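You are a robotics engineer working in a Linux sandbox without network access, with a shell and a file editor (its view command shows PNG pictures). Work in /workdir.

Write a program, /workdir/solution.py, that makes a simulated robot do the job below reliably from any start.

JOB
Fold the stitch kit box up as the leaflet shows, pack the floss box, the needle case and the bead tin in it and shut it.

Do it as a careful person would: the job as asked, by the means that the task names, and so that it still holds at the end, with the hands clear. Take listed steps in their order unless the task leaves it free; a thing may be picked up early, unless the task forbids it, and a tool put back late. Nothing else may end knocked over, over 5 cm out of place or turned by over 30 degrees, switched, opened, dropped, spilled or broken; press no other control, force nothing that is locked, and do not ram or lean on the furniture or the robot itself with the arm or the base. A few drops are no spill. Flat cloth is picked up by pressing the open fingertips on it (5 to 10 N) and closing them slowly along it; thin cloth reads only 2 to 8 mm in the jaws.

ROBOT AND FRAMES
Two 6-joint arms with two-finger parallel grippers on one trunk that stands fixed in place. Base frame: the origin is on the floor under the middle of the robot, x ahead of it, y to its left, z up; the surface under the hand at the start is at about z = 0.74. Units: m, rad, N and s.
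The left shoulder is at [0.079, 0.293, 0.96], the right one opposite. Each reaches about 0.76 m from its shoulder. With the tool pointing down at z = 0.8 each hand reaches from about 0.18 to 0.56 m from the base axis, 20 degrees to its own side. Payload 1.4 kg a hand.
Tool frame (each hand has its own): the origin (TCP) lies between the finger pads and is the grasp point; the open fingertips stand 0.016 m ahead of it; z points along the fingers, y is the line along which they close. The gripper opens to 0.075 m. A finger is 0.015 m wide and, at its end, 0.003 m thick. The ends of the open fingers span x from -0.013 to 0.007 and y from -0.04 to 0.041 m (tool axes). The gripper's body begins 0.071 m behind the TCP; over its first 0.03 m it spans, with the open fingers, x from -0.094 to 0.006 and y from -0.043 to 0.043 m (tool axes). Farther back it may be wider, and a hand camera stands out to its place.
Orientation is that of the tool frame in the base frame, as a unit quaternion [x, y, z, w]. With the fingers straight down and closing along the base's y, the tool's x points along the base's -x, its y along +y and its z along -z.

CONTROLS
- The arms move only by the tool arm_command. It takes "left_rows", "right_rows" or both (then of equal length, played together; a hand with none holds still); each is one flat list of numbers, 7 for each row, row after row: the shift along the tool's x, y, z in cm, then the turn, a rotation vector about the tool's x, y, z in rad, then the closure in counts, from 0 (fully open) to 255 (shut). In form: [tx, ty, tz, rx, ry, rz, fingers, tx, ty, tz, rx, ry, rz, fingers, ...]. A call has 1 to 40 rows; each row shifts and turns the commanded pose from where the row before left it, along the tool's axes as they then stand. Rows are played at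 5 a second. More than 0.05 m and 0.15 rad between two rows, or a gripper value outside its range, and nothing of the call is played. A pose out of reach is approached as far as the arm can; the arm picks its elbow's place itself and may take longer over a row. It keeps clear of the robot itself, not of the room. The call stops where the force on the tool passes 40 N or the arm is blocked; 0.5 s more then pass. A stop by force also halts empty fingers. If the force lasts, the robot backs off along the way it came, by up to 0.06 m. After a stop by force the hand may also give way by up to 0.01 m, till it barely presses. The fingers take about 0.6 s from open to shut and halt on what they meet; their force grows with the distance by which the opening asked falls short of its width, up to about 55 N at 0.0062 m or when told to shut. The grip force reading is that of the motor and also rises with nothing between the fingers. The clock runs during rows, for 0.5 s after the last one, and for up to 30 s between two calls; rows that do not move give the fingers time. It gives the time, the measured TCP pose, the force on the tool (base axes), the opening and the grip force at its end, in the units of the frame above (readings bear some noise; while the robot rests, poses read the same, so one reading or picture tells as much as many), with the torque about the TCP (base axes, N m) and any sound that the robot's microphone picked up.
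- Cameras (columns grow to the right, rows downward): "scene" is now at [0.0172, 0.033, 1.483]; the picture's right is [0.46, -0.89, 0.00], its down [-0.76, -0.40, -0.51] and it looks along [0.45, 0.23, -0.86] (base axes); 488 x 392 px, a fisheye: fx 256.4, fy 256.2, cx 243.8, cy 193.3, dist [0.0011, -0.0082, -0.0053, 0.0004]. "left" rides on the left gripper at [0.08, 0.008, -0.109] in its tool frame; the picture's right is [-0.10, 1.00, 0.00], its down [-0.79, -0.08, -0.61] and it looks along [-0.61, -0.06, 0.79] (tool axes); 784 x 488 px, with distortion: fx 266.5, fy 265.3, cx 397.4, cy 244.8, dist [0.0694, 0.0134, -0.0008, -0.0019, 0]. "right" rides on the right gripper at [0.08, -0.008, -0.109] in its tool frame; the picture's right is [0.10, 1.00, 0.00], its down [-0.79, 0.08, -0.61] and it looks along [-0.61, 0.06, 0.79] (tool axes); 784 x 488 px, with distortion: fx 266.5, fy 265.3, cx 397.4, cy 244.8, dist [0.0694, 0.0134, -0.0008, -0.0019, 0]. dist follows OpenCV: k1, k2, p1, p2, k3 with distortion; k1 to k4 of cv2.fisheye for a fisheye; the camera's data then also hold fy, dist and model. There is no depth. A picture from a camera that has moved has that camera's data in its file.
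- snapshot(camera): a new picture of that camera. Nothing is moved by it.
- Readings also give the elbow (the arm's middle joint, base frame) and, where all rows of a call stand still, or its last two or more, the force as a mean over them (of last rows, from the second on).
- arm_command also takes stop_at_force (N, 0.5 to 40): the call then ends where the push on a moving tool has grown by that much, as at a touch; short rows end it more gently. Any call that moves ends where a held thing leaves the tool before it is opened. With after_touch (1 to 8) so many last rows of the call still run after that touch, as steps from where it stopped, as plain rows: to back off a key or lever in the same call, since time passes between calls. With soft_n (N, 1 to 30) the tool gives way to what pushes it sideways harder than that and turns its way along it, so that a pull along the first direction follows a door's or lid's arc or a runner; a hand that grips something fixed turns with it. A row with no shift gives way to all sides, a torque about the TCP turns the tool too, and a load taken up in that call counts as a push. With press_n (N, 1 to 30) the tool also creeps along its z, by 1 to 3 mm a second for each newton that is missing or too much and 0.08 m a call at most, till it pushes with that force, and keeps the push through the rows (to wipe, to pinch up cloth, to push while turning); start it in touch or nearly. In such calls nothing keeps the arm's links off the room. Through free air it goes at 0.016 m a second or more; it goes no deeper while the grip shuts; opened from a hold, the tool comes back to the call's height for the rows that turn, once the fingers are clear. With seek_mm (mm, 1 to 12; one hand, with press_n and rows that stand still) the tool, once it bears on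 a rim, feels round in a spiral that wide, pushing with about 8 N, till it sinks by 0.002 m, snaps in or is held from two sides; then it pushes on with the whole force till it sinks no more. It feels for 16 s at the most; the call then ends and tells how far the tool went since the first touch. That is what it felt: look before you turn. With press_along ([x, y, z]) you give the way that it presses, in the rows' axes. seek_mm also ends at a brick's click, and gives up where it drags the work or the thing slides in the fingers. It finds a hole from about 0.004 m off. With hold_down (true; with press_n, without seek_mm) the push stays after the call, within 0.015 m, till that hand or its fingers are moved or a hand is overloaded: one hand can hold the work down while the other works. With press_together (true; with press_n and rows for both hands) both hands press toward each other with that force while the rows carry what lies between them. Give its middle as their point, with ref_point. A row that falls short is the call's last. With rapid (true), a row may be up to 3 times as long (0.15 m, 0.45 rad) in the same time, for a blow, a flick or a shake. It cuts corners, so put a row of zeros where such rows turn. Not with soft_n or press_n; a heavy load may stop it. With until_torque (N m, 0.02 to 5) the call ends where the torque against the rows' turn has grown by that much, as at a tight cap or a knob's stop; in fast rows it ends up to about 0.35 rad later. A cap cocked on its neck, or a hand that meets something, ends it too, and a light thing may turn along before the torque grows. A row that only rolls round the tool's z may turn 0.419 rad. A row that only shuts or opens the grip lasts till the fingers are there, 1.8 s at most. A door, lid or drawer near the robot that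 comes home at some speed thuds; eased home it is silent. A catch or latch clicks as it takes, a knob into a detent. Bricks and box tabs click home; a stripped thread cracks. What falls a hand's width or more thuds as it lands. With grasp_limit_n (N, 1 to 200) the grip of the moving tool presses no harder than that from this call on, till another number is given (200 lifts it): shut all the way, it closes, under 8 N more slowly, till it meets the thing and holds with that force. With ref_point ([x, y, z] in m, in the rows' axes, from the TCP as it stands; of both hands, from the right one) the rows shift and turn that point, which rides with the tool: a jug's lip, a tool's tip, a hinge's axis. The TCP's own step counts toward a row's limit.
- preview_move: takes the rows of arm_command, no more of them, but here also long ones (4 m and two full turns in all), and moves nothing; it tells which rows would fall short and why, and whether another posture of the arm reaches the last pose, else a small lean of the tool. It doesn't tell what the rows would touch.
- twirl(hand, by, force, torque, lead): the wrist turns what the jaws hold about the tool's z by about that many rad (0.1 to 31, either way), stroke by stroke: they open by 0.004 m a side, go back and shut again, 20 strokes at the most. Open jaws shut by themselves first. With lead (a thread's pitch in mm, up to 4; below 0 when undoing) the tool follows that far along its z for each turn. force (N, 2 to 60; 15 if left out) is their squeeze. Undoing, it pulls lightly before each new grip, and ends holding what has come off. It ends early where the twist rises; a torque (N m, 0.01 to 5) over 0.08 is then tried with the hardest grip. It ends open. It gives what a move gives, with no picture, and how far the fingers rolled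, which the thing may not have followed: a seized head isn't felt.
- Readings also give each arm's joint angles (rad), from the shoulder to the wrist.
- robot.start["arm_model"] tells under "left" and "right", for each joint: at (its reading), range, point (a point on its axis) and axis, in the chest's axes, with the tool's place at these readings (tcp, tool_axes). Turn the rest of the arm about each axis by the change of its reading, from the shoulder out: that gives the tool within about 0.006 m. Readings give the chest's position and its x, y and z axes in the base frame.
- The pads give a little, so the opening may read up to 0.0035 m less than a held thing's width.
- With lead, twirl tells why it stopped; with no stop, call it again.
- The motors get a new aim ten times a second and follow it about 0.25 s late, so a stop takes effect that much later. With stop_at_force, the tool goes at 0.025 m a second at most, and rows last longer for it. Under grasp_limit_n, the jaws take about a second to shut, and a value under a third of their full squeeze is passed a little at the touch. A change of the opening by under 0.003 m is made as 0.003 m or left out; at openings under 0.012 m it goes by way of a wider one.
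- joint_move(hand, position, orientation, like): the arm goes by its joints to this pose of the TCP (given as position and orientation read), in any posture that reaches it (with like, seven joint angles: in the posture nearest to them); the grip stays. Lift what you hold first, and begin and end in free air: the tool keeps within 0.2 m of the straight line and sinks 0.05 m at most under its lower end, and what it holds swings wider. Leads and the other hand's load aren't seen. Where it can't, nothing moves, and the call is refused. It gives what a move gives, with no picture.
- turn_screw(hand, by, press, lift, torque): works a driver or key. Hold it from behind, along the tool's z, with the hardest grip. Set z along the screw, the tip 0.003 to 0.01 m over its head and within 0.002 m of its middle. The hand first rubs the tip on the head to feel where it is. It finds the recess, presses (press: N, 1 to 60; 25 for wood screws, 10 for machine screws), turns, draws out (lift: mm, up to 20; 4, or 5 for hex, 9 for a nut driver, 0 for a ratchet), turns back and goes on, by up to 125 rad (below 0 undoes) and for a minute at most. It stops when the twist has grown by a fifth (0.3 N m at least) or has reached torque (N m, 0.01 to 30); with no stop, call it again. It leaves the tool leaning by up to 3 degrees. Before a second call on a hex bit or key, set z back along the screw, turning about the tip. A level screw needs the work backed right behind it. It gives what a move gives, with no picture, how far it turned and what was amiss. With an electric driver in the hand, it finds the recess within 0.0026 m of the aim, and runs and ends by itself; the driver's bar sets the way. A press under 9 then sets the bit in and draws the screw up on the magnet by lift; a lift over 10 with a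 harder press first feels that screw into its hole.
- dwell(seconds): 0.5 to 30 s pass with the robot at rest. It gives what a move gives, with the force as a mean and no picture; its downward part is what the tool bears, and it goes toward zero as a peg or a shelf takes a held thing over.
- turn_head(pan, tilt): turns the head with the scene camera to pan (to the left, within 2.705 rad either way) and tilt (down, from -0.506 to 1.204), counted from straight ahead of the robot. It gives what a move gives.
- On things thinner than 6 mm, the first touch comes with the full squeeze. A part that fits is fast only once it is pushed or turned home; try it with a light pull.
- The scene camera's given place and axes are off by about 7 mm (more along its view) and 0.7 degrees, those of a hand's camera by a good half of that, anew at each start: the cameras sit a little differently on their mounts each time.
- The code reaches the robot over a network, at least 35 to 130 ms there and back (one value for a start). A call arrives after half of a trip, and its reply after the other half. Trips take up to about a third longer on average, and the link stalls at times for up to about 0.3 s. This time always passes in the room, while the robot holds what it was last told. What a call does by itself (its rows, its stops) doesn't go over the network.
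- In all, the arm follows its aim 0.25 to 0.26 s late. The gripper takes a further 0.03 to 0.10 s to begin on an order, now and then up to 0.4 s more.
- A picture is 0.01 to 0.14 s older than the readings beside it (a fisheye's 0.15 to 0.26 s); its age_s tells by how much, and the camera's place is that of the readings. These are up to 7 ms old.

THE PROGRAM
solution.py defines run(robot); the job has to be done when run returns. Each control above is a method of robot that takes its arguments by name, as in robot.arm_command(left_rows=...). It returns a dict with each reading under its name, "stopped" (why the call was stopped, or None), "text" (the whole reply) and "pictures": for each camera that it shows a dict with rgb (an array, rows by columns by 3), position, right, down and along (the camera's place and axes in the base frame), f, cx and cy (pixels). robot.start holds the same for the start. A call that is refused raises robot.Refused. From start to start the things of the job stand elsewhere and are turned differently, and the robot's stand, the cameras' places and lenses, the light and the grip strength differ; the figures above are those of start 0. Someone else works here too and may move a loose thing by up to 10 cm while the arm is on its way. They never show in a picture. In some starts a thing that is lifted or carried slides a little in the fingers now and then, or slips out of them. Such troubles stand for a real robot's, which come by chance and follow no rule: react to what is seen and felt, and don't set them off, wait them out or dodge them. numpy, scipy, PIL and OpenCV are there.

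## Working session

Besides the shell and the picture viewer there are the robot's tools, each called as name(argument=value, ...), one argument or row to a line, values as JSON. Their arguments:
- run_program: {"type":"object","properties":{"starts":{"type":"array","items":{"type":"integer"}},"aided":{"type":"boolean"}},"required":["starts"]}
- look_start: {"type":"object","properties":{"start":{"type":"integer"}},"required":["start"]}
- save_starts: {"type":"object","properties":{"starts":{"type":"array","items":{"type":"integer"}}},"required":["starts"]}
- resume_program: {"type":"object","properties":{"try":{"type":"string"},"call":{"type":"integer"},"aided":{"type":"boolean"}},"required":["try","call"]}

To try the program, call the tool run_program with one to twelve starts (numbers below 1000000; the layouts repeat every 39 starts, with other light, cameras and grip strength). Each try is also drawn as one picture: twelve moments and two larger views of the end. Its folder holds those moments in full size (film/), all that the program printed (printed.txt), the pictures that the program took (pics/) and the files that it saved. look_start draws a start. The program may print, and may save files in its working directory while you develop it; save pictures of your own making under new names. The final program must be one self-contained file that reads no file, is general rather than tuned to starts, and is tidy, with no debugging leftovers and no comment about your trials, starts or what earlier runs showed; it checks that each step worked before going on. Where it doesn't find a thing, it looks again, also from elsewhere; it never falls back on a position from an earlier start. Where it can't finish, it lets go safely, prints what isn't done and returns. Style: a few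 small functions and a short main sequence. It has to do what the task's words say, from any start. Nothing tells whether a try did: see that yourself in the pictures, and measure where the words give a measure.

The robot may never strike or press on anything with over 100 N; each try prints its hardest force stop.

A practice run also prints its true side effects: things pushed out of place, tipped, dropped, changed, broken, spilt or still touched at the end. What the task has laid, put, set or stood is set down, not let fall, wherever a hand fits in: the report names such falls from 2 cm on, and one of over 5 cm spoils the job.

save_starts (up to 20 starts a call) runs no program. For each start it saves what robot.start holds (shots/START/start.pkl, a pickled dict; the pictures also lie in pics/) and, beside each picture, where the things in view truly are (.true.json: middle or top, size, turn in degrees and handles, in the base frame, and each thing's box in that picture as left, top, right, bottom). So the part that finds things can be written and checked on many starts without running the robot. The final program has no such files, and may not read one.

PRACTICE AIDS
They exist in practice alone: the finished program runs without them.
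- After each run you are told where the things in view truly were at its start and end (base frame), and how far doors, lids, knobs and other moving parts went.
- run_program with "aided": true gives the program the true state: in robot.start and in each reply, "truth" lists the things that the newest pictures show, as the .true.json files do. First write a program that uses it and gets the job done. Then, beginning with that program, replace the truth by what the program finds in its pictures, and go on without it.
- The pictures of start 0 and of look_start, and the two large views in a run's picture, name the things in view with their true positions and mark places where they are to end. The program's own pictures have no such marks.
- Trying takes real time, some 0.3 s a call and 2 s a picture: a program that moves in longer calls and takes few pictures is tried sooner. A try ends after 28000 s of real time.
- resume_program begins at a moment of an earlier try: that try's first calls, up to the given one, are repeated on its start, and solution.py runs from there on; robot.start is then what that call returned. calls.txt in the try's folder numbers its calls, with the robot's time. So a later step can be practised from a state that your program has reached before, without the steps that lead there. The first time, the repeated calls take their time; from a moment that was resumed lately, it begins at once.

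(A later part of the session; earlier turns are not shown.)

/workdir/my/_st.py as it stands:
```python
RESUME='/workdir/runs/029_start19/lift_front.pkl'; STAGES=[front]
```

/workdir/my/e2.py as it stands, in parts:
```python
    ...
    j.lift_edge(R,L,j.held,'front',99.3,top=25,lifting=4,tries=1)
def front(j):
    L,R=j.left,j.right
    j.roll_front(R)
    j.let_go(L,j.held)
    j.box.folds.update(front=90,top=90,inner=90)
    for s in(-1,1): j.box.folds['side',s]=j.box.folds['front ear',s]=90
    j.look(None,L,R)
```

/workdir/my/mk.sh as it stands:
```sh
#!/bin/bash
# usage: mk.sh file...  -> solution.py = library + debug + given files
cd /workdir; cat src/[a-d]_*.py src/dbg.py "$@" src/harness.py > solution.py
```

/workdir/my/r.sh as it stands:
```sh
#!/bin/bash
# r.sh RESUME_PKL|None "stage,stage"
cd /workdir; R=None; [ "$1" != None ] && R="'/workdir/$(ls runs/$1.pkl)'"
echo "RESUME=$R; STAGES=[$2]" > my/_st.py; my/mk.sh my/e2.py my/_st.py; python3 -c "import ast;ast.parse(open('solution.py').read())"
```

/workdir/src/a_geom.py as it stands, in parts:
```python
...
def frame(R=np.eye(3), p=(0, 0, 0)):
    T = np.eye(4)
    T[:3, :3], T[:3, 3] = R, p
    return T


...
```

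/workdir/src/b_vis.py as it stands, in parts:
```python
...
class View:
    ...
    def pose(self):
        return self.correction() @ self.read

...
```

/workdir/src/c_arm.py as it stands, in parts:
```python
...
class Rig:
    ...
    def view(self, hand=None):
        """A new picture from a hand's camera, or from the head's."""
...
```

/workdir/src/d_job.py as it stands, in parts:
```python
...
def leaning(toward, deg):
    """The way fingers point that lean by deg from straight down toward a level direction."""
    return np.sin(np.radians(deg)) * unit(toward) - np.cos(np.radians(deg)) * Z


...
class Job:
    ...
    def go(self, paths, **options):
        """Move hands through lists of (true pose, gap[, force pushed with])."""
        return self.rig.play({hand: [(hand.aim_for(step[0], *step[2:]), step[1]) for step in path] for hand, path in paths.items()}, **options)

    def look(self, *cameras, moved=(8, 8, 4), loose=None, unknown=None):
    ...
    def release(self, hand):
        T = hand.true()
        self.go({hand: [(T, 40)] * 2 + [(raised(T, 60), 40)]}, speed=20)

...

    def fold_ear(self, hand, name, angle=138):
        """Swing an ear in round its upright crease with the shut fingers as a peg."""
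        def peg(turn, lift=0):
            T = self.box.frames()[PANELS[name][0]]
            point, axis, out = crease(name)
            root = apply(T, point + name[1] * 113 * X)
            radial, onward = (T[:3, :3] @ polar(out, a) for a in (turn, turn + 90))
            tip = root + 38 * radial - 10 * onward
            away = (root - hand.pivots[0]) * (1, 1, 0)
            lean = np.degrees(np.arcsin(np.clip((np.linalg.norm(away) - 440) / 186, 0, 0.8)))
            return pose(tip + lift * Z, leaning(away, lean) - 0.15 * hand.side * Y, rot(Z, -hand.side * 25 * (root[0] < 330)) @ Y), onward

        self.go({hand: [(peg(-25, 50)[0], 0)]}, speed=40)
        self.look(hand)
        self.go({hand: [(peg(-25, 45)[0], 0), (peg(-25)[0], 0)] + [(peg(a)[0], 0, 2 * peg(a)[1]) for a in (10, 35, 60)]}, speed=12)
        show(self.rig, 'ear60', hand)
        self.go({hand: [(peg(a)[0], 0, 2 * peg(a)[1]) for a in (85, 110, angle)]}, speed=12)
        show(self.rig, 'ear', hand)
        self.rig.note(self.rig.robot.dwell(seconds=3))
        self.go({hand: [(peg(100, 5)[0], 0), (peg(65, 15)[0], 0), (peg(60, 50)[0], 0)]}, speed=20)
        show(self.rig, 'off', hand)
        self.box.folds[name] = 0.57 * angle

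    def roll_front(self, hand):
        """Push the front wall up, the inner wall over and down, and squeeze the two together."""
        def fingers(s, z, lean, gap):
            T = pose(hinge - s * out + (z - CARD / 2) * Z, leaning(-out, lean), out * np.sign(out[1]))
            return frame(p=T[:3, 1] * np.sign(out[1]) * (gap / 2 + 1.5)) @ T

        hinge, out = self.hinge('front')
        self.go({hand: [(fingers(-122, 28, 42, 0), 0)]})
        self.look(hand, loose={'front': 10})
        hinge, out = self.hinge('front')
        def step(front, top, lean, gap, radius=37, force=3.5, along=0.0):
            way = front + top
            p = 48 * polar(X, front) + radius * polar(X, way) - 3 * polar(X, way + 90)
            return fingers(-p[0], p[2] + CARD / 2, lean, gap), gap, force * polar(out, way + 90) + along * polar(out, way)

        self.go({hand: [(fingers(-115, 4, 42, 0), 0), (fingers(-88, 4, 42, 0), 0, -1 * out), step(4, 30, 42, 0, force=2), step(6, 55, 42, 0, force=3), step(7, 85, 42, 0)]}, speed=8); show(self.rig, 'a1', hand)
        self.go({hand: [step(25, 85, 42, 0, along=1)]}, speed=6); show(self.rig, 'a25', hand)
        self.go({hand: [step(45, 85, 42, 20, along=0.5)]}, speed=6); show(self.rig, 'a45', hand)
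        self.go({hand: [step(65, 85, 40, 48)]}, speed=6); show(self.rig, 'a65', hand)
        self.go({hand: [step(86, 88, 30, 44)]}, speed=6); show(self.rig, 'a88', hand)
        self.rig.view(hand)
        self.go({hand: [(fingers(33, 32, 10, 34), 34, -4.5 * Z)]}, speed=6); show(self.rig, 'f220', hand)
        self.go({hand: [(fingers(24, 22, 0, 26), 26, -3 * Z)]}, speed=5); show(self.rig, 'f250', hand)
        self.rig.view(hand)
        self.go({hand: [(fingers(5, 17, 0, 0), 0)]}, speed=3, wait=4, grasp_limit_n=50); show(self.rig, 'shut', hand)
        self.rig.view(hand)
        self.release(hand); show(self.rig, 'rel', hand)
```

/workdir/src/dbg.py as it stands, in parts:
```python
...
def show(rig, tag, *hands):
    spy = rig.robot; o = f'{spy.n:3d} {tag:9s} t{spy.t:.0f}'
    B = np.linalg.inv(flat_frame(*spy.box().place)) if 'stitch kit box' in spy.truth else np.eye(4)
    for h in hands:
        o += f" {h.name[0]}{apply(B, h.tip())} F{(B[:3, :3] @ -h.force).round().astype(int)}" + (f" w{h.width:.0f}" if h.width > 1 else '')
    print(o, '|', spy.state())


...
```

resume_program(
  try="029_start19",
  call=88,
  aided=true,
)

```text
start 19: the program ran to its end; ended at 186 s after 18 calls; force stops 0; side effects: none; picture: runs/030_start19/film.png
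truly, at the start (base frame, m): stitch kit box middle [0.433, 0.048, 0.741], turned -1.0 degrees; floss box middle [0.342, -0.232, 0.75], turned 161.0 degrees; stitch kit box inside top [0.433, 0.05, 0.743], turned -1.0 degrees; needle case middle [0.529, -0.203, 0.748], turned -123.0 degrees; bead tin middle [0.316, -0.334, 0.749], turned -19.0 degrees; stitch kit box left side middle [0.322, 0.049, 0.741], turned to 0.0 degrees (shut 90.0, open 0.0); stitch kit box left front ear middle [0.321, -0.049, 0.741], turned to -0.0 degrees (shut 90.0, open 0.0); stitch kit box left back ear middle [0.323, 0.144, 0.741], turned to 0.0 degrees (shut 90.0, open 0.0); stitch kit box front wall middle [0.432, -0.048, 0.741], turned to -0.0 degrees (shut 90.0, open 0.0); stitch kit box wall top middle [0.432, -0.075, 0.741], turned to -0.0 degrees (shut 90.0, open 0.0); stitch kit box back wall middle [0.434, 0.144, 0.741], turned to -0.0 degrees (shut 90.0, open 0.0); stitch kit box inner wall middle [0.432, -0.102, 0.741], turned to 0.0 degrees (shut 90.0, open 0.0); stitch kit box left lid wing middle [0.334, 0.238, 0.741], turned to 0.0 degrees (shut 90.0, open 0.0); stitch kit box lid middle [0.435, 0.234, 0.741], turned to 0.0 degrees (shut 90.0, open 0.0); stitch kit box right side middle [0.544, 0.047, 0.741], turned to 0.0 degrees (shut 90.0, open 0.0); stitch kit box right front ear middle [0.543, -0.051, 0.741], turned to -0.0 degrees (shut 90.0, open 0.0)
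truly, at the end (base frame, m): stitch kit box middle [0.395, 0.085, 0.741], turned -1.0 degrees; floss box middle [0.342, -0.232, 0.75], turned 161.0 degrees; stitch kit box inside top [0.395, 0.086, 0.743], turned -1.0 degrees; needle case middle [0.529, -0.203, 0.748], turned -123.0 degrees; bead tin middle [0.316, -0.334, 0.749], turned -19.0 degrees; stitch kit box inner wall middle [0.392, -0.04, 0.777], turned to 1.1 degrees (shut 90.0, open 0.0); stitch kit box wall top middle [0.392, -0.035, 0.751], turned to 70.8 degrees (shut 90.0, open 0.0); stitch kit box front wall middle [0.393, -0.011, 0.745], turned to 7.2 degrees (shut 90.0, open 0.0); stitch kit box left front ear middle [0.33, 0.016, 0.771], turned to 85.2 degrees (shut 90.0, open 0.0); stitch kit box right front ear middle [0.456, 0.013, 0.771], turned to 85.6 degrees (shut 90.0, open 0.0); stitch kit box right side middle [0.486, 0.083, 0.765], turned to 78.3 degrees (shut 90.0, open 0.0); stitch kit box left side middle [0.303, 0.087, 0.765], turned to 77.2 degrees (shut 90.0, open 0.0); stitch kit box right back ear middle [0.489, 0.178, 0.765], turned to -0.3 degrees (shut 90.0, open 0.0); stitch kit box back wall middle [0.397, 0.181, 0.741], turned to -0.0 degrees (shut 90.0, open 0.0); stitch kit box left back ear middle [0.305, 0.182, 0.765], turned to 0.1 degrees (shut 90.0, open 0.0); stitch kit box lid middle [0.399, 0.271, 0.742], turned to 0.1 degrees (shut 90.0, open 0.0)
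truly, parts that move: stitch kit box left side turns from 90 (shut) to 0 (open) degrees: 0 at the start, 0 to 77.3 on the way, 77.2 at the end; stitch kit box left front ear turns from 90 (shut) to 0 (open) degrees: -0 at the start, -0 to 85.5 on the way, 85.2 at the end; stitch kit box left back ear turns from 90 (shut) to 0 (open) degrees: 0 at the start, 0 to 0.1 on the way, 0.1 at the end; stitch kit box front wall turns from 90 (shut) to 0 (open) degrees: -0 at the start, -0 to 25.3 on the way, 7.2 at the end; stitch kit box wall top turns from 90 (shut) to 0 (open) degrees: -0 at the start, -0 to 132.4 on the way, 70.8 at the end; stitch kit box back wall turns from 90 (shut) to 0 (open) degrees: -0 at the start, -0.1 to 0.1 on the way, -0 at the end; stitch kit box inner wall turns from 90 (shut) to 0 (open) degrees: 0 at the start, -1.5 to 10.5 on the way, 1.1 at the end; stitch kit box left lid wing turns from 90 (shut) to 0 (open) degrees: 0 at the start, 0 to 0.1 on the way, 0.1 at the end
```

```bash
cd /workdir; cat runs/030_start19/log.txt
```

```text
===== front
 90 look n189 place[393.4  63.    0.1] FW0 r[ 0.  -1.9  0.6 -0.2  0.6 -2.4] | box[394.  64.   1.] 0 t0 WT21 IW-2 LS77 LFE85 RS78 RFE86
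 91 a1        t170 r[   0.6 -124.5   42.8] F[0 5 0] | box[394.  64.   1.] 0 t0 FW13 WT61 IW10 LS77 LFE85 RS78 RFE86
 92 a25       t172 r[  -0.4 -103.6   57.4] F[-1  3  1] | box[394.  64.   1.] 0 t0 FW19 WT82 IW10 LS77 LFE85 RS78 RFE86
 93 a45       t173 r[ -0.3 -95.5  54.4] F[ 1  4 -1] w20 | box[394.  64.   1.] 0 t0 FW25 WT92 IW10 LS77 LFE85 RS78 RFE86
 94 a65       t174 r[ -1.  -95.8  40.2] F[ 2  6 -3] w49 | box[394.  64.   1.] 0 t0 FW11 WT91 IW7 LS77 LFE85 RS78 RFE86
 95 a88       t175 r[ -1.4 -89.8  30.2] F[ 4  8 -3] w43 | box[394.  64.   1.] 0 t0 FW8 WT118 IW7 LS77 LFE85 RS78 RFE86
 97 f220      t176 r[ -1.8 -92.   18. ] F[ 4  8 -3] w34 | box[394.  64.   1.] 0 t0 FW1 WT132 IW7 LS77 LFE86 RS78 RFE86
   >>98 stopped in row 2 (right hand): the held thing left the tool; the commanded pose is now the measured one
 98 f250      t178 r[  -1.5 -110.4   21.8] F[-5 -4  1] w27 | box[394.  76.   2.] 0 t0 FW5 WT88 IW2 LS77 LFE85 RS78 RFE86
100 shut      t182 r[  -2.5 -120.    16.8] F[ 2  7 -2] w2 | box[395.  85.   1.] -1 t0 FW1 WT95 LS77 LFE85 RS78 RFE86
102 rel       t184 r[  -3.7 -117.9   69.8] F[1 1 4] w40 | box[395.  85.   1.] -1 t0 FW7 WT71 IW1 LS77 LFE85 RS78 RFE86
106 look n328 place[395.3  82.3  -1.2] h[-0.2  1.2 -6.2  0.1 -0.   0.1] l[-1.6 -4.5  0.5 -1.6 -0.8 -0.5] r[-1.9 -1.4 -1.9  1.2  0.9 -2.5] | box[395.  85.   1.] -1 t0 FW7 WT71 IW1 LS77 LFE85 RS78 RFE86
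##### front call 106 t185 None box[395.  85.   1.] -1 t0 FW7 WT71 IW1 LS77 LFE85 RS78 RFE86
```

```bash
cd /workdir; python3 - <<'E'
s=open('src/d_job.py').read()
i=s.index("        self.go({hand: [(fingers(-115, 4, 42, 0), 0)")
s=s[:i]+'''        self.go({hand: [(fingers(-115, 4, 42, 0), 0), (fingers(-84, 4, 42, 0), 0, -1 * out), (fingers(-60, 22, 42, 0), 0, -2 * out + 1 * Z), (fingers(-35, 30, 42, 0), 0, -3 * out + 2 * Z), (fingers(-12, 33, 42, 0), 0, -4 * out + 1 * Z)]}, speed=10); show(self.rig, 'f70', hand)
        self.go({hand: [(fingers(-55, 40, 42, 0), 0), (fingers(-65, 68, 42, 0), 0)]}, speed=20); show(self.rig, 'back', hand)
        self.go({hand: [step(60, 22, 42, 0, force=1), step(88, 22, 42, 0, force=2)]}, speed=10); show(self.rig, 'a22', hand)
        self.go({hand: [step(92, 50, 35, 30)]}, speed=8); show(self.rig, 'a50', hand)
        self.go({hand: [step(90, 70, 30, 56)]}, speed=8); show(self.rig, 'a70', hand)
        self.go({hand: [step(90, 95, 20, 52)]}, speed=8); show(self.rig, 'a95', hand)
        self.rig.view(hand)
        self.go({hand: [(fingers(36, 28, 8, 38), 38, -4.5 * Z)]}, speed=6); show(self.rig, 'f220', hand)
        self.go({hand: [(fingers(27, 20, 0, 28), 28, -4 * Z)]}, speed=5); show(self.rig, 'f250', hand)
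        self.rig.view(hand)
        self.go({hand: [(fingers(5, 17, 0, 0), 0, -2 * Z)]}, speed=3, wait=4, grasp_limit_n=50); show(self.rig, 'shut', hand)
        self.rig.view(hand)
        self.release(hand); show(self.rig, 'rel', hand)
'''
s=s.replace("radius=37, force=3.5","radius=42, force=3.5")
open('src/d_job.py','w').write(s)
E
my/r.sh '029*/lift_front' front
```

```text
(no output)
```

resume_program(
  try="029_start19",
  call=88,
  aided=true,
)

```text
start 19: the program ran to its end; ended at 187 s after 19 calls; force stops 0; side effects: none; picture: runs/031_start19/film.png
truly, at the start (base frame, m): stitch kit box middle [0.433, 0.048, 0.741], turned -1.0 degrees; floss box middle [0.342, -0.232, 0.75], turned 161.0 degrees; stitch kit box inside top [0.433, 0.05, 0.743], turned -1.0 degrees; needle case middle [0.529, -0.203, 0.748], turned -123.0 degrees; bead tin middle [0.316, -0.334, 0.749], turned -19.0 degrees; stitch kit box left side middle [0.322, 0.049, 0.741], turned to 0.0 degrees (shut 90.0, open 0.0); stitch kit box left front ear middle [0.321, -0.049, 0.741], turned to -0.0 degrees (shut 90.0, open 0.0); stitch kit box left back ear middle [0.323, 0.144, 0.741], turned to 0.0 degrees (shut 90.0, open 0.0); stitch kit box front wall middle [0.432, -0.048, 0.741], turned to -0.0 degrees (shut 90.0, open 0.0); stitch kit box wall top middle [0.432, -0.075, 0.741], turned to -0.0 degrees (shut 90.0, open 0.0); stitch kit box back wall middle [0.434, 0.144, 0.741], turned to -0.0 degrees (shut 90.0, open 0.0); stitch kit box inner wall middle [0.432, -0.102, 0.741], turned to 0.0 degrees (shut 90.0, open 0.0); stitch kit box left lid wing middle [0.334, 0.238, 0.741], turned to 0.0 degrees (shut 90.0, open 0.0); stitch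 kit box lid middle [0.435, 0.234, 0.741], turned to 0.0 degrees (shut 90.0, open 0.0); stitch kit box right side middle [0.544, 0.047, 0.741], turned to 0.0 degrees (shut 90.0, open 0.0); stitch kit box right front ear middle [0.543, -0.051, 0.741], turned to -0.0 degrees (shut 90.0, open 0.0)
truly, at the end (base frame, m): stitch kit box middle [0.394, 0.067, 0.741], turned 0.0 degrees; floss box middle [0.342, -0.232, 0.75], turned 161.0 degrees; stitch kit box inside top [0.394, 0.068, 0.743], turned 0.0 degrees; needle case middle [0.529, -0.203, 0.748], turned -123.0 degrees; bead tin middle [0.316, -0.334, 0.749], turned -19.0 degrees; stitch kit box inner wall middle [0.394, -0.036, 0.789], turned to 1.5 degrees (shut 90.0, open 0.0); stitch kit box wall top middle [0.394, -0.047, 0.765], turned to 88.7 degrees (shut 90.0, open 0.0); stitch kit box front wall middle [0.394, -0.027, 0.752], turned to 24.7 degrees (shut 90.0, open 0.0); stitch kit box left front ear middle [0.329, -0.004, 0.772], turned to 85.4 degrees (shut 90.0, open 0.0); stitch kit box right front ear middle [0.458, -0.004, 0.772], turned to 85.9 degrees (shut 90.0, open 0.0); stitch kit box back wall middle [0.394, 0.163, 0.742], turned to 0.1 degrees (shut 90.0, open 0.0); stitch kit box left side middle [0.301, 0.067, 0.765], turned to 75.0 degrees (shut 90.0, open 0.0); stitch kit box right side middle [0.486, 0.067, 0.765], turned to 76.1 degrees (shut 90.0, open 0.0); stitch kit box left back ear middle [0.301, 0.162, 0.765], turned to 0.1 degrees (shut 90.0, open 0.0); stitch kit box right back ear middle [0.487, 0.162, 0.765], turned to -0.3 degrees (shut 90.0, open 0.0); stitch kit box lid middle [0.394, 0.253, 0.742], turned to -0.0 degrees (shut 90.0, open 0.0)
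truly, parts that move: stitch kit box left side turns from 90 (shut) to 0 (open) degrees: 0 at the start, 0 to 85 on the way, 75 at the end; stitch kit box left front ear turns from 90 (shut) to 0 (open) degrees: -0 at the start, -0 to 111.3 on the way, 85.4 at the end; stitch kit box left back ear turns from 90 (shut) to 0 (open) degrees: 0 at the start, 0 to 0.1 on the way, 0.1 at the end; stitch kit box front wall turns from 90 (shut) to 0 (open) degrees: -0 at the start, -0 to 78.5 on the way, 24.7 at the end; stitch kit box wall top turns from 90 (shut) to 0 (open) degrees: -0 at the start, -0 to 157.3 on the way, 88.7 at the end; stitch kit box back wall turns from 90 (shut) to 0 (open) degrees: -0 at the start, -0 to 0.2 on the way, 0.1 at the end; stitch kit box inner wall turns from 90 (shut) to 0 (open) degrees: 0 at the start, -1.5 to 10.4 on the way, 1.5 at the end; stitch kit box left lid wing turns from 90 (shut) to 0 (open) degrees: 0 at the start, 0 to 0 on the way, 0 at the end
```

```bash
cd /workdir; cat runs/031_start19/log.txt
```

```text
===== front
 90 look n186 place[393.3  62.9  -0. ] FW0 r[ 0.1 -1.8  1.  -0.2  0.4 -2.4] | box[394.  64.   1.] 0 t0 WT21 IW-2 LS77 LFE85 RS78 RFE86
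 91 f70       t170 r[  2.2 -98.6  39. ] F[ 2  8 -5] | box[394.  67.   1.] 0 t0 FW57 WT24 IW1 LS77 LFE85 RS78 RFE86
 92 back      t172 r[  -0.8 -140.7   63.8] F[ 0 -1  1] | box[394.  67.   1.] 0 t0 FW34 WT23 IW1 LS77 LFE85 RS78 RFE86
 93 a22       t175 r[ -0.9 -66.6  90.6] F[ 2  3 -1] | box[394.  67.   1.] 0 t0 FW75 WT36 IW5 LS77 LFE85 RS78 RFE86
 94 a50       t176 r[ -0.6 -46.4  80.5] F[ 4  2 -5] w30 | box[394.  67.   1.] 0 t0 FW78 WT51 IW9 LS77 LFE86 RS78 RFE87
 95 a70       t177 r[ -0.2 -52.2  70.5] F[ 3  2 -8] w56 | box[394.  67.   1.] 0 t0 FW52 WT90 IW10 LS79 LFE87 RS79 RFE86
 96 a95       t178 r[ -1.  -68.   44.9] F[ 6  5 -6] w53 | box[394.  67.   1.] 0 t0 FW18 WT121 IW8 LS85 LFE90 RS85 RFE90
 98 f220      t180 r[ -1.5 -71.4  21.7] F[-3  1 -4] w38 | box[394.  67.   1.] 0 t0 FW6 WT151 IW8 LS77 LFE99 RS78 RFE100
 99 f250      t181 r[ -1.3 -75.4  18.5] F[ 6  6 -4] w28 | box[394.  67.   1.] 0 t0 FW6 WT154 IW8 LS77 LFE101 RS78 RFE102
101 shut      t183 r[ -0.2 -71.8  18.3] F[-3 -2 -3] | box[394.  67.   1.] 0 t0 FW8 WT157 IW10 LS77 LFE111 RS78 RFE112
103 rel       t185 r[ -1.1 -73.2  74.7] F[3 2 2] w40 | box[394.  67.   1.] 0 t0 FW25 WT90 IW2 LS75 LFE85 RS76 RFE86
107 look n349 place[394.2  65.3  -0.1] h[-0.2  1.2 -6.2  0.1 -0.   0.1] l[ 1.1 -4.1  2.8 -1.7 -2.  -0.5] r[ 0.6 -0.7  0.2  0.2 -0.3 -3.7] | box[394.  67.   1.] 0 t0 FW25 WT89 IW2 LS75 LFE85 RS76 RFE86
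##### front call 107 t187 None box[394.  67.   1.] 0 t0 FW25 WT89 IW2 LS75 LFE85 RS76 RFE86
```

```bash
cd /workdir; python3 - <<'E'
s=open('src/d_job.py').read()
i=s.index("    def roll_front(")
s=s[:i]+'''    def fork(self, name, inward, z, lean, gap, push=(0, 0)):
        """A step that sets the outer fingertip's pad so far inward of a crease, leaning inward."""
        hinge, out = self.hinge(name)
        T = pose(hinge - inward * out + (z - hinge[2]) * Z, leaning(-out, lean), out * np.sign(out[1]))
        return frame(p=-T[:3, 1] * np.sign(out[1]) * gap / 2) @ T, gap, -push[0] * out + push[1] * Z

    def raise_front(self, hand):
        """Break the front crease: go under the lifted edge and push the wall up."""
        self.go({hand: [self.fork('front', -122, 28, 42, 0)]})
        self.look(hand, loose={'top': 10})
        self.go({hand: [self.fork('front', *step) for step in (
            (-115, 4, 42, 0), (-84, 4, 42, 0, (1, 0)), (-60, 20, 42, 0, (2, 1)), (-35, 27, 42, 0, (3, 1)), (-8, 30, 42, 0, (5, 0)))]}, speed=10); show(self.rig, 'f70', hand)
        self.go({hand: [self.fork('front', -60, 25, 42, 0), self.fork('front', -110, 25, 48, 0)]}, speed=20); show(self.rig, 'back', hand)

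    def roll_front(self, hand):
        """Hold the front wall up with one finger, roll the inner wall over with the other, and squeeze."""
        for tag, *steps in (
                ('start', (-125, 14, 55, 56), (-100, 12, 55, 56)),
                ('up', (-60, 24, 55, 56, (1.5, 0)), (-25, 26, 55, 56, (3, 0))),
                ('at', (-2, 26, 55, 56, (4, -2))),
                ('l45', (-1, 26, 45, 52, (4, -3))),
                ('l25', (-1, 26, 25, 42, (4, -4))),
                ('l5', (-1, 24, 8, 32, (3, -5))),
                ('l0', (-1, 17, 0, 24, (2, -4)))):
            self.go({hand: [self.fork('front', *step) for step in steps]}, speed=10, turn=5); show(self.rig, tag, hand)
        self.rig.view(hand)
        self.go({hand: [self.fork('front', 3.5, 15, 0, 0, (0, -2))]}, speed=3, wait=4, grasp_limit_n=50); show(self.rig, 'shut', hand)
        self.rig.view(hand)
        self.release(hand); show(self.rig, 'rel', hand)
'''
open('src/d_job.py','w').write(s)
s=open('my/e2.py').read()
s=s.replace("def front(j):","def raise_front(j): j.raise_front(j.right)\ndef front(j):")
open('my/e2.py','w').write(s)
E
my/r.sh '029*/lift_front' raise_front,front
```

```text
(no output)
```

resume_program(
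  try="029_start19",
  call=88,
  aided=true,
)

```text
start 19: the program ran to its end; ended at 190 s after 19 calls; force stops 0; side effects: none; picture: runs/032_start19/film.png
truly, at the start (base frame, m): stitch kit box middle [0.433, 0.048, 0.741], turned -1.0 degrees; floss box middle [0.342, -0.232, 0.75], turned 161.0 degrees; stitch kit box inside top [0.433, 0.05, 0.743], turned -1.0 degrees; needle case middle [0.529, -0.203, 0.748], turned -123.0 degrees; bead tin middle [0.316, -0.334, 0.749], turned -19.0 degrees; stitch kit box left side middle [0.322, 0.049, 0.741], turned to 0.0 degrees (shut 90.0, open 0.0); stitch kit box left front ear middle [0.321, -0.049, 0.741], turned to -0.0 degrees (shut 90.0, open 0.0); stitch kit box left back ear middle [0.323, 0.144, 0.741], turned to 0.0 degrees (shut 90.0, open 0.0); stitch kit box front wall middle [0.432, -0.048, 0.741], turned to -0.0 degrees (shut 90.0, open 0.0); stitch kit box wall top middle [0.432, -0.075, 0.741], turned to -0.0 degrees (shut 90.0, open 0.0); stitch kit box back wall middle [0.434, 0.144, 0.741], turned to -0.0 degrees (shut 90.0, open 0.0); stitch kit box inner wall middle [0.432, -0.102, 0.741], turned to 0.0 degrees (shut 90.0, open 0.0); stitch kit box left lid wing middle [0.334, 0.238, 0.741], turned to 0.0 degrees (shut 90.0, open 0.0); stitch kit box lid middle [0.435, 0.234, 0.741], turned to 0.0 degrees (shut 90.0, open 0.0); stitch kit box right side middle [0.544, 0.047, 0.741], turned to 0.0 degrees (shut 90.0, open 0.0); stitch kit box right front ear middle [0.543, -0.051, 0.741], turned to -0.0 degrees (shut 90.0, open 0.0)
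truly, at the end (base frame, m): stitch kit box middle [0.395, 0.071, 0.741], turned 0.0 degrees; floss box middle [0.342, -0.232, 0.75], turned 161.0 degrees; stitch kit box inside top [0.395, 0.073, 0.743], turned 0.0 degrees; needle case middle [0.529, -0.203, 0.748], turned -123.0 degrees; bead tin middle [0.316, -0.334, 0.749], turned -19.0 degrees; stitch kit box inner wall middle [0.395, -0.016, 0.802], turned to 61.7 degrees (shut 90.0, open 0.0); stitch kit box wall top middle [0.396, -0.032, 0.782], turned to 23.3 degrees (shut 90.0, open 0.0); stitch kit box front wall middle [0.395, -0.016, 0.76], turned to 50.4 degrees (shut 90.0, open 0.0); stitch kit box left front ear middle [0.332, 0.0, 0.771], turned to 85.2 degrees (shut 90.0, open 0.0); stitch kit box right front ear middle [0.458, 0.001, 0.771], turned to 85.8 degrees (shut 90.0, open 0.0); stitch kit box left side middle [0.303, 0.071, 0.765], turned to 77.2 degrees (shut 90.0, open 0.0); stitch kit box back wall middle [0.394, 0.167, 0.742], turned to 0.1 degrees (shut 90.0, open 0.0); stitch kit box right side middle [0.486, 0.072, 0.765], turned to 78.6 degrees (shut 90.0, open 0.0); stitch kit box left back ear middle [0.302, 0.166, 0.765], turned to 0.1 degrees (shut 90.0, open 0.0); stitch kit box right back ear middle [0.485, 0.167, 0.765], turned to -0.3 degrees (shut 90.0, open 0.0); stitch kit box lid middle [0.393, 0.258, 0.742], turned to 0.0 degrees (shut 90.0, open 0.0)
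truly, parts that move: stitch kit box left side turns from 90 (shut) to 0 (open) degrees: 0 at the start, 0 to 85.6 on the way, 77.2 at the end; stitch kit box left front ear turns from 90 (shut) to 0 (open) degrees: -0 at the start, -0 to 100.6 on the way, 85.2 at the end; stitch kit box left back ear turns from 90 (shut) to 0 (open) degrees: 0 at the start, 0 to 0.1 on the way, 0.1 at the end; stitch kit box front wall turns from 90 (shut) to 0 (open) degrees: -0 at the start, -0 to 91.8 on the way, 50.4 at the end; stitch kit box wall top turns from 90 (shut) to 0 (open) degrees: -0 at the start, -0 to 46.2 on the way, 23.3 at the end; stitch kit box back wall turns from 90 (shut) to 0 (open) degrees: -0 at the start, -0 to 0.3 on the way, 0.1 at the end; stitch kit box inner wall turns from 90 (shut) to 0 (open) degrees: 0 at the start, -1.5 to 117.1 on the way, 61.7 at the end; stitch kit box left lid wing turns from 90 (shut) to 0 (open) degrees: 0 at the start, 0 to 0 on the way, 0 at the end
```

```bash
cd /workdir; cat runs/032_start19/log.txt
```

```text
===== raise_front
 90 look n190 place[393.4  63.2   0. ] WT0 r[ 0.  -2.1  0.5 -0.2  0.6 -2.4] | box[394.  64.   1.] 0 t0 WT21 IW-2 LS77 LFE85 RS78 RFE86
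 91 f70       t171 r[  -0.3 -102.    26.7] F[ 3  9 -6] | box[395.  73.   1.] 0 t0 FW47 WT23 IW1 LS77 LFE85 RS78 RFE86
 92 back      t173 r[   1.7 -189.8   27. ] F[ 1 -1 -2] | box[395.  73.   1.] 0 t0 FW26 WT23 IW1 LS77 LFE85 RS78 RFE86
##### raise_front call 92 t173 None box[395.  73.   1.] 0 t0 FW26 WT23 IW1 LS77 LFE85 RS78 RFE86
===== front
 93 start     t174 r[  -1.1 -166.2   35.1] F[-1  1 -1] w56 | box[395.  73.   1.] 0 t0 FW26 WT23 IW1 LS77 LFE85 RS78 RFE86
 94 up        t176 r[ -1.  -82.9  63.1] F[ 6  3 -4] w56 | box[395.  73.   1.] 0 t0 FW65 WT46 IW9 LS77 LFE85 RS78 RFE86
 95 at        t178 r[ -1.4 -61.3  57.6] F[ 1  2 -3] w56 | box[395.  73.   1.] 0 t0 FW84 WT42 IW7 LS77 LFE90 RS78 RFE89
 96 l45       t179 r[ -2.6 -55.8  52. ] F[ 1  4 -3] w51 | box[396.  73.   1.] 0 t0 FW92 WT40 IW14 LS78 LFE100 RS79 RFE98
 97 l25       t180 r[ -3.7 -56.7  48.2] F[ 6  9 -8] w41 | box[396.  73.   1.] 0 t0 FW92 WT36 IW45 LS80 LFE101 RS80 RFE98
 98 l5        t182 r[ -3.5 -59.1  45.7] F[  4   7 -10] w33 | box[396.  73.   1.] 0 t0 FW91 WT23 IW80 LS82 LFE97 RS81 RFE94
 99 l0        t183 r[ -3.4 -63.5  43.2] F[  4   6 -12] w25 | box[396.  73.   1.] 0 t0 FW91 WT27 IW96 LS83 LFE92 RS83 RFE92
101 shut      t186 r[ -2.4 -71.8  42.5] F[ -2   0 -11] w14 | box[396.  73.   1.] 0 t0 FW90 WT32 IW117 LS86 LFE90 RS86 RFE90
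103 rel       t188 r[ -3.1 -70.9  96.9] F[2 2 2] w40 | box[396.  73.   1.] 0 t0 FW50 WT23 IW62 LS77 LFE85 RS79 RFE86
107 look n308 place[395.4  69.7   0.7] h[-0.2  1.2 -6.2  0.1 -0.   0.1] l[-0.5 -5.1  2.2 -1.1 -1.7 -0.8] r[-1.7 -1.7 -1.7  0.6  1.3 -3. ] | box[395.  71.   1.] 0 t0 FW50 WT23 IW62 LS77 LFE85 RS79 RFE86
##### front call 107 t190 None box[395.  71.   1.] 0 t0 FW50 WT23 IW62 LS77 LFE85 RS79 RFE86
```

```bash
cd /workdir; python3 - <<'E'
s=open('src/d_job.py').read()
s=s.replace("(-60, 20, 42, 0, (2, 1)), (-35, 27, 42, 0, (3, 1)), (-8, 30, 42, 0, (5, 0)))","(-58, 18, 42, 0, (2, 1)), (-36, 32, 42, 0, (3, 3)), (-20, 42, 42, 0, (4, 1.5)), (-5, 45, 42, 0, (4.5, 0)))")
s=s.replace("self.fork('front', -60, 25, 42, 0), self.fork('front', -110, 25, 48, 0)","self.fork('front', -55, 28, 42, 0), self.fork('front', -100, 20, 48, 0)")
i=s.index("                ('start'"); k=s.index("            self.go({hand: [self.fork('front', *step) for step in steps]}")
s=s[:i]+'''                ('start', (-115, 14, 55, 56), (-70, 12, 55, 56)),
                ('up', (-35, 16, 55, 56, (1.5, 0)), (-15, 20, 55, 56, (3, 0))),
                ('at', (-2, 22, 55, 56, (5, -2))),
                ('l40', (-1, 22, 40, 50, (5, -3))),
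                ('l20', (-1, 22, 20, 39, (4, -5))),
                ('l5', (-1, 21, 5, 29, (3, -5))),
                ('l0', (-1, 20, 0, 20, (1, -4)))):
'''+s[k:]
s=s.replace("self.fork('front', 3.5, 15, 0, 0, (0, -2))]}, speed=3, wait=4, grasp_limit_n=50); show(self.rig, 'shut', hand)","""self.fork('front', 3.5, 18, 0, 0, (0, -2))]}, speed=3, wait=4, grasp_limit_n=12); show(self.rig, 'shut', hand)
        self.go({hand: [self.fork('front', 3.5, 12, 0, 0, (0, -12))]}, speed=5, wait=2); show(self.rig, 'down', hand)
        self.go({hand: [self.fork('front', 3.5, 12, 0, 0, (0, -2))]}, speed=5, wait=4, grasp_limit_n=50); show(self.rig, 'hard', hand)""")
open('src/d_job.py','w').write(s)
E
my/r.sh '029*/lift_front' raise_front,front
```

```text
(no output)
```

resume_program(
  try="029_start19",
  call=88,
  aided=true,
)

```text
start 19: the program ran to its end; ended at 195 s after 21 calls; force stops 0; side effects: none; picture: runs/033_start19/film.png
truly, at the start (base frame, m): stitch kit box middle [0.433, 0.048, 0.741], turned -1.0 degrees; floss box middle [0.342, -0.232, 0.75], turned 161.0 degrees; stitch kit box inside top [0.433, 0.05, 0.743], turned -1.0 degrees; needle case middle [0.529, -0.203, 0.748], turned -123.0 degrees; bead tin middle [0.316, -0.334, 0.749], turned -19.0 degrees; stitch kit box left side middle [0.322, 0.049, 0.741], turned to 0.0 degrees (shut 90.0, open 0.0); stitch kit box left front ear middle [0.321, -0.049, 0.741], turned to -0.0 degrees (shut 90.0, open 0.0); stitch kit box left back ear middle [0.323, 0.144, 0.741], turned to 0.0 degrees (shut 90.0, open 0.0); stitch kit box front wall middle [0.432, -0.048, 0.741], turned to -0.0 degrees (shut 90.0, open 0.0); stitch kit box wall top middle [0.432, -0.075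, 0.741], turned to -0.0 degrees (shut 90.0, open 0.0); stitch kit box back wall middle [0.434, 0.144, 0.741], turned to -0.0 degrees (shut 90.0, open 0.0); stitch kit box inner wall middle [0.432, -0.102, 0.741], turned to 0.0 degrees (shut 90.0, open 0.0); stitch kit box left lid wing middle [0.334, 0.238, 0.741], turned to 0.0 degrees (shut 90.0, open 0.0); stitch kit box lid middle [0.435, 0.234, 0.741], turned to 0.0 degrees (shut 90.0, open 0.0); stitch kit box right side middle [0.544, 0.047, 0.741], turned to 0.0 degrees (shut 90.0, open 0.0); stitch kit box right front ear middle [0.543, -0.051, 0.741], turned to -0.0 degrees (shut 90.0, open 0.0)
truly, at the end (base frame, m): stitch kit box middle [0.394, 0.064, 0.741], turned 0.0 degrees; floss box middle [0.342, -0.232, 0.75], turned 161.0 degrees; stitch kit box inside top [0.394, 0.066, 0.743], turned 0.0 degrees; needle case middle [0.529, -0.203, 0.748], turned -123.0 degrees; bead tin middle [0.316, -0.334, 0.749], turned -19.0 degrees; stitch kit box inner wall middle [0.393, -0.031, 0.812], turned to 1.5 degrees (shut 90.0, open 0.0); stitch kit box wall top middle [0.393, -0.033, 0.785], turned to 36.5 degrees (shut 90.0, open 0.0); stitch kit box back wall middle [0.394, 0.16, 0.742], turned to 0.1 degrees (shut 90.0, open 0.0); stitch kit box left side middle [0.302, 0.065, 0.765], turned to 76.2 degrees (shut 90.0, open 0.0); stitch kit box front wall middle [0.393, -0.02, 0.762], turned to 57.0 degrees (shut 90.0, open 0.0); stitch kit box left front ear middle [0.329, -0.006, 0.772], turned to 85.4 degrees (shut 90.0, open 0.0); stitch kit box right front ear middle [0.457, -0.006, 0.772], turned to 85.9 degrees (shut 90.0, open 0.0); stitch kit box right side middle [0.486, 0.064, 0.765], turned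 to 76.6 degrees (shut 90.0, open 0.0); stitch kit box left back ear middle [0.302, 0.16, 0.765], turned to 0.1 degrees (shut 90.0, open 0.0); stitch kit box right back ear middle [0.486, 0.159, 0.765], turned to -0.3 degrees (shut 90.0, open 0.0); stitch kit box lid middle [0.395, 0.251, 0.742], turned to 0.0 degrees (shut 90.0, open 0.0)
truly, parts that move: stitch kit box left side turns from 90 (shut) to 0 (open) degrees: 0 at the start, 0 to 77.2 on the way, 76.2 at the end; stitch kit box left front ear turns from 90 (shut) to 0 (open) degrees: -0 at the start, -0 to 145.3 on the way, 85.4 at the end; stitch kit box left back ear turns from 90 (shut) to 0 (open) degrees: 0 at the start, 0 to 0.1 on the way, 0.1 at the end; stitch kit box front wall turns from 90 (shut) to 0 (open) degrees: -0 at the start, -0 to 101.3 on the way, 57 at the end; stitch kit box wall top turns from 90 (shut) to 0 (open) degrees: -0 at the start, -0 to 64 on the way, 36.5 at the end; stitch kit box back wall turns from 90 (shut) to 0 (open) degrees: -0 at the start, -0 to 0.2 on the way, 0.1 at the end; stitch kit box inner wall turns from 90 (shut) to 0 (open) degrees: 0 at the start, -1.5 to 12.2 on the way, 1.5 at the end; stitch kit box left lid wing turns from 90 (shut) to 0 (open) degrees: 0 at the start, 0 to 0 on the way, 0 at the end
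```

```bash
cd /workdir; cat runs/033_start19/log.txt
```

```text
===== raise_front
 90 look n189 place[393.5  63.1   0.1] WT0 r[-0.1 -1.9  0.4 -0.2  0.6 -2.3] | box[394.  64.   1.] 0 t0 WT21 IW-2 LS77 LFE85 RS78 RFE86
 91 f70       t171 r[  0.3 -69.2  54.2] F[ 1  4 -3] | box[394.  64.   1.] 0 t0 FW91 WT28 IW2 LS77 LFE95 RS78 RFE95
 92 back      t173 r[   2.1 -171.1   21.8] F[ 0 -1 -1] | box[394.  64.   1.] 0 t0 FW43 WT23 IW2 LS77 LFE85 RS78 RFE86
##### raise_front call 92 t173 None box[394.  64.   1.] 0 t0 FW43 WT23 IW2 LS77 LFE85 RS78 RFE86
===== front
 93 start     t175 r[   1.7 -127.9   38. ] F[-1  1 -1] w56 | box[394.  64.   1.] 0 t0 FW50 WT24 IW2 LS77 LFE85 RS78 RFE86
 94 up        t177 r[ -1.4 -69.9  45.9] F[ 2  3 -1] w56 | box[394.  64.   1.] 0 t0 FW92 WT32 IW3 LS77 LFE98 RS78 RFE99
 95 at        t178 r[ -1.5 -54.8  46.3] F[ 2  4 -2] w56 | box[394.  64.   1.] 0 t0 FW94 WT43 IW7 LS77 LFE107 RS78 RFE109
 96 l40       t179 r[ -2.5 -51.   42.5] F[ 2  6 -2] w50 | box[394.  64.   1.] 0 t0 FW98 WT54 IW10 LS74 LFE127 RS76 RFE137
 97 l20       t180 r[ -2.8 -50.8  49.8] F[  5   9 -11] w38 | box[394.  64.   1.] 0 t0 FW99 WT55 IW12 LS74 LFE132 RS74 RFE137
 98 l5        t182 r[ -1.6 -51.7  53.7] F[  5   9 -14] w29 | box[394.  64.   1.] 0 t0 FW101 WT57 IW11 LS74 LFE142 RS73 RFE143
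 99 l0        t183 r[ -1.3 -49.7  55.2] F[  6   8 -15] w20 | box[394.  65.   1.] 0 t0 FW101 WT58 IW11 LS74 LFE142 RS73 RFE143
101 shut      t185 r[  1.4 -43.2  55.5] F[ -1  -2 -14] | box[394.  64.   1.] 0 t0 FW100 WT62 IW10 LS75 LFE143 RS75 RFE143
102 down      t188 r[  0.9 -43.2  53.6] F[  3   3 -25] | box[394.  64.   1.] 0 t0 FW100 WT63 IW10 LS76 LFE145 RS76 RFE145
103 hard      t191 r[  1.5 -43.1  54.7] F[  4   1 -14] | box[394.  64.   1.] 0 t0 FW100 WT64 IW10 LS76 LFE145 RS76 RFE145
105 rel       t193 r[  0.4 -42.9 106.2] F[2 0 2] w40 | box[394.  64.   1.] 0 t0 FW57 WT36 IW2 LS76 LFE86 RS77 RFE86
109 look n320 place[394.1  62.9  -0.3] h[-0.2  1.2 -6.2  0.1 -0.   0.1] l[ 1.3 -3.9  3.1 -1.9 -2.1 -0.4] r[-3.9 -1.3 -3.3  0.6  1.1 -1.3] | box[394.  64.   1.] 0 t0 FW57 WT36 IW2 LS76 LFE85 RS77 RFE86
##### front call 109 t195 None box[394.  64.   1.] 0 t0 FW57 WT36 IW2 LS76 LFE85 RS77 RFE86
```

```bash
cd /workdir; python3 - <<'E'
s=open('src/d_job.py').read()
s=s.replace("def fold_ear(self, hand, name, angle=138)","def fold_ear(self, hand, name, angle=103)")
s=s.replace("for a in (85, 110, angle)]","for a in (*range(85, angle - 10, 25), angle)]")
s=s.replace("[(peg(100, 5)[0], 0), (peg(65, 15)[0], 0), (peg(60, 50)[0], 0)]","[(peg(0.75 * angle, 5)[0], 0), (peg(0.45 * angle, 15)[0], 0), (peg(0.45 * angle, 50)[0], 0)]")
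i=s.index("                ('start'"); k=s.index("            self.go({hand: [self.fork('front', *step) for step in steps]}")
s=s[:i]+'''                ('start', (-115, 14, 55, 58), (-70, 14, 55, 58)),
                ('up', (-35, 22, 55, 58, (1, 0)), (-18, 25, 55, 58, (1.5, -1))),
                ('at', (-9, 25, 48, 56, (2, -2))),
                ('l35', (-6, 25, 35, 50, (2, -3))),
                ('l20', (-5, 24, 20, 42, (2, -5))),
                ('l5', (-4, 22, 5, 32, (1, -6))),
                ('l0', (-2, 20, 0, 20, (0, -4)))):
'''+s[k:]
s=s.replace("(-5, 45, 42, 0, (4.5, 0)))","(-8, 44, 42, 0, (4, 0)))")
open('src/d_job.py','w').write(s)
E
my/r.sh '027*/to_g' ears,lift_front,raise_front,front
```

```text
(no output)
```

resume_program(
  try="027_start19",
  call=58,
  aided=true,
)

```text
start 19: the program ran to its end; ended at 196 s after 51 calls; force stops 0; side effects: none; picture: runs/034_start19/film.png
truly, at the start (base frame, m): stitch kit box middle [0.433, 0.048, 0.741], turned -1.0 degrees; floss box middle [0.342, -0.232, 0.75], turned 161.0 degrees; stitch kit box inside top [0.433, 0.05, 0.743], turned -1.0 degrees; needle case middle [0.529, -0.203, 0.748], turned -123.0 degrees; bead tin middle [0.316, -0.334, 0.749], turned -19.0 degrees; stitch kit box left side middle [0.322, 0.049, 0.741], turned to 0.0 degrees (shut 90.0, open 0.0); stitch kit box left front ear middle [0.321, -0.049, 0.741], turned to -0.0 degrees (shut 90.0, open 0.0); stitch kit box left back ear middle [0.323, 0.144, 0.741], turned to 0.0 degrees (shut 90.0, open 0.0); stitch kit box front wall middle [0.432, -0.048, 0.741], turned to -0.0 degrees (shut 90.0, open 0.0); stitch kit box wall top middle [0.432, -0.075, 0.741], turned to -0.0 degrees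 (shut 90.0, open 0.0); stitch kit box back wall middle [0.434, 0.144, 0.741], turned to -0.0 degrees (shut 90.0, open 0.0); stitch kit box inner wall middle [0.432, -0.102, 0.741], turned to 0.0 degrees (shut 90.0, open 0.0); stitch kit box left lid wing middle [0.334, 0.238, 0.741], turned to 0.0 degrees (shut 90.0, open 0.0); stitch kit box lid middle [0.435, 0.234, 0.741], turned to 0.0 degrees (shut 90.0, open 0.0); stitch kit box right side middle [0.544, 0.047, 0.741], turned to 0.0 degrees (shut 90.0, open 0.0); stitch kit box right front ear middle [0.543, -0.051, 0.741], turned to -0.0 degrees (shut 90.0, open 0.0)
truly, at the end (base frame, m): stitch kit box middle [0.391, 0.063, 0.741], turned -1.0 degrees; floss box middle [0.342, -0.232, 0.75], turned 161.0 degrees; stitch kit box inside top [0.391, 0.065, 0.743], turned -1.0 degrees; needle case middle [0.529, -0.203, 0.748], turned -123.0 degrees; bead tin middle [0.316, -0.334, 0.749], turned -19.0 degrees; stitch kit box inner wall middle [0.39, -0.007, 0.798], turned to 1.2 degrees (shut 90.0, open 0.0); stitch kit box wall top middle [0.39, -0.03, 0.784], turned to 90.5 degrees (shut 90.0, open 0.0); stitch kit box front wall middle [0.39, -0.021, 0.762], turned to 58.3 degrees (shut 90.0, open 0.0); stitch kit box left front ear middle [0.319, 0.001, 0.776], turned to 99.0 degrees (shut 90.0, open 0.0); stitch kit box right front ear middle [0.461, -0.001, 0.776], turned to 98.9 degrees (shut 90.0, open 0.0); stitch kit box left side middle [0.294, 0.065, 0.763], turned to 64.7 degrees (shut 90.0, open 0.0); stitch kit box right side middle [0.488, 0.062, 0.763], turned to 64.9 degrees (shut 90.0, open 0.0); stitch kit box back wall middle [0.392, 0.159, 0.742], turned to 0.0 degrees (shut 90.0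, open 0.0); stitch kit box right back ear middle [0.489, 0.157, 0.763], turned to -0.3 degrees (shut 90.0, open 0.0); stitch kit box left back ear middle [0.295, 0.16, 0.763], turned to 0.1 degrees (shut 90.0, open 0.0); stitch kit box lid middle [0.393, 0.25, 0.742], turned to 0.1 degrees (shut 90.0, open 0.0)
truly, parts that move: stitch kit box left side turns from 90 (shut) to 0 (open) degrees: 0 at the start, 0 to 89 on the way, 64.7 at the end; stitch kit box left front ear turns from 90 (shut) to 0 (open) degrees: -0 at the start, -0 to 170.2 on the way, 99 at the end; stitch kit box left back ear turns from 90 (shut) to 0 (open) degrees: 0 at the start, 0 to 0.1 on the way, 0.1 at the end; stitch kit box front wall turns from 90 (shut) to 0 (open) degrees: -0 at the start, -0 to 107 on the way, 58.3 at the end; stitch kit box wall top turns from 90 (shut) to 0 (open) degrees: -0 at the start, -0 to 157.3 on the way, 90.5 at the end; stitch kit box back wall turns from 90 (shut) to 0 (open) degrees: -0 at the start, -0.4 to 0.1 on the way, 0 at the end; stitch kit box inner wall turns from 90 (shut) to 0 (open) degrees: 0 at the start, -12.6 to 9.5 on the way, 1.2 at the end; stitch kit box left lid wing turns from 90 (shut) to 0 (open) degrees: 0 at the start, 0 to 0.1 on the way, 0.1 at the end
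```

```bash
cd /workdir; grep -v look runs/034_start19/log.txt
```

```text
===== ears
 61 gripped   t111 l[87.5 44.9 24.9] F[0 0 0] w2 | box[388.  61.   2.] 0 t0 LS76 RS90
 64 ear60     t116 r[ 59.6 -93.1  27.7] F[-1  1  1] | box[386.  62.   2.] -1 t0 LS76 RS90 RFE60
 65 ear       t118 r[ 52.6 -67.8  32. ] F[0 2 2] | box[386.  62.   2.] -1 t0 LS76 RS90 RFE99
 67 off       t123 r[  67.  -105.    72.1] F[-4 -3  3] | box[387.  62.   2.] -1 t0 LS76? RS90 RFE55
 71 gripped   t130 l[-85.4  46.8  25.8] F[1 0 0] w2 | box[387.  61.   2.] -1 t0 LS89 RS78 RFE55
 74 ear60     t135 r[-64.9 -86.7  34.8] F[ 8  4 -3] | box[391.  63.   2.] 0 t0 LS88 LFE74 RS78? RFE55
 75 ear       t137 r[-55.5 -63.8  32.4] F[1 2 0] | box[391.  63.   2.] 0 t0 LS88 LFE109 RS78 RFE55
 77 off       t142 r[ -72.  -106.3   74.6] F[1 1 3] | box[391.  63.   2.] -1 t0 LS88 LFE61 RS78? RFE55
##### ears call 81 t145 None box[391.  63.   2.] -1 t0 LS77 LFE61 RS78 RFE55
===== lift_front
 86 in        t156 r[  -0.4 -159.9    2.6] F[-6  8 -2] w21 l[-0.2 15.6  5. ] F[  0  -7 -20] | box[391.  63.   1.] -1 t0 LS77 LFE61 RS78 RFE55
 87 up        t160 r[  4.6 -98.4  60.8] F[3 2 1] w20 l[-0.2 16.7  4.9] F[  2  -7 -20] | box[391.  62.   1.] -1 t0 WT20 IW-1 LS77 LFE61 RS78 RFE55
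 88 back 60 False t163 r[   3.2 -183.3   42.4] F[-1 -1 -1] w20 | box[391.  62.   1.] -1 t0 WT20 IW-1 LS77 LFE61 RS78 RFE55
##### lift_front call 88 t163 None box[391.  62.   1.] -1 t0 WT20 IW-1 LS77 LFE61 RS78 RFE55
===== raise_front
 91 f70       t170 r[  0.9 -75.4  52.7] F[ 1  5 -2] | box[391.  62.   1.] -1 t0 FW85 WT25 IW2 LS66 LFE89 RS65 RFE89
 92 back      t172 r[   3.5 -172.4   21.7] F[-2 -1  2] | box[391.  62.   1.] -1 t0 FW39 WT22 IW2 LS66 LFE61 RS65 RFE60
##### raise_front call 92 t172 None box[391.  62.   1.] -1 t0 FW39 WT22 IW2 LS66 LFE61 RS65 RFE60
===== front
 93 start     t174 r[   1.3 -128.5   38.9] F[-2  2 -1] w58 | box[391.  62.   1.] -1 t0 FW50 WT25 IW2 LS64 LFE68 RS63 RFE67
 94 up        t175 r[ -3.  -78.7  44.9] F[0 3 0] w58 | box[391.  62.   1.] -1 t0 FW88 WT29 IW4 LS64 LFE95 RS63 RFE96
 95 at        t177 r[ -3.2 -65.7  43. ] F[ 2  3 -1] w55 | box[391.  62.   1.] -1 t0 FW98 WT34 IW6 LS67 LFE114 RS67 RFE114
 96 l35       t178 r[ -4. -61.  43.] F[ 2  6 -5] w49 | box[391.  62.   1.] -1 t0 FW102 WT46 IW8 LS68 LFE130 RS68 RFE130
 97 l20       t180 r[ -3.8 -58.7  45.7] F[ 3  7 -9] w42 | box[391.  63.   1.] -1 t0 FW105 WT51 IW9 LS68 LFE147 RS68 RFE145
 98 l5        t181 r[ -3.5 -54.5  29.3] F[-1  0 -6] w32 | box[391.  63.   1.] -1 t0 FW107 WT103 IW10 LS65 LFE170 RS65 RFE170
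   >>99 stopped in row 2 (right hand): the held thing left the tool; the commanded pose is now the measured one
 99 l0        t183 r[ -3.5 -64.9  33.1] F[-1  0 -1] w21 | box[391.  63.   1.] -1 t0 FW94 WT130 IW5 LS65 LFE168 RS65 RFE168
101 shut      t186 r[ -2.7 -69.4  32.1] F[-1 -1 -8] w16 | box[391.  63.   1.] -1 t0 FW90 WT139 IW7 LS65 LFE167 RS65 RFE167
102 down      t189 r[ -2.9 -70.3  30.5] F[  1   1 -21] w16 | box[391.  63.   1.] -1 t0 FW90 WT142 IW3 LS65 LFE167 RS65 RFE167
103 hard      t192 r[ -3.1 -70.1  31.7] F[  5   6 -10] w14 | box[391.  63.   1.] -1 t0 FW89 WT157 IW-13 LS65 LFE166 RS65 RFE166
105 rel       t194 r[ -4.1 -71.6  85.6] F[1 1 2] w40 | box[391.  63.   1.] -1 t0 FW58 WT91 IW1 LS65 LFE100 RS65 RFE100
##### front call 109 t196 None box[391.  63.   1.] -1 t0 FW58 WT90 IW1 LS65 LFE99 RS65 RFE99
```

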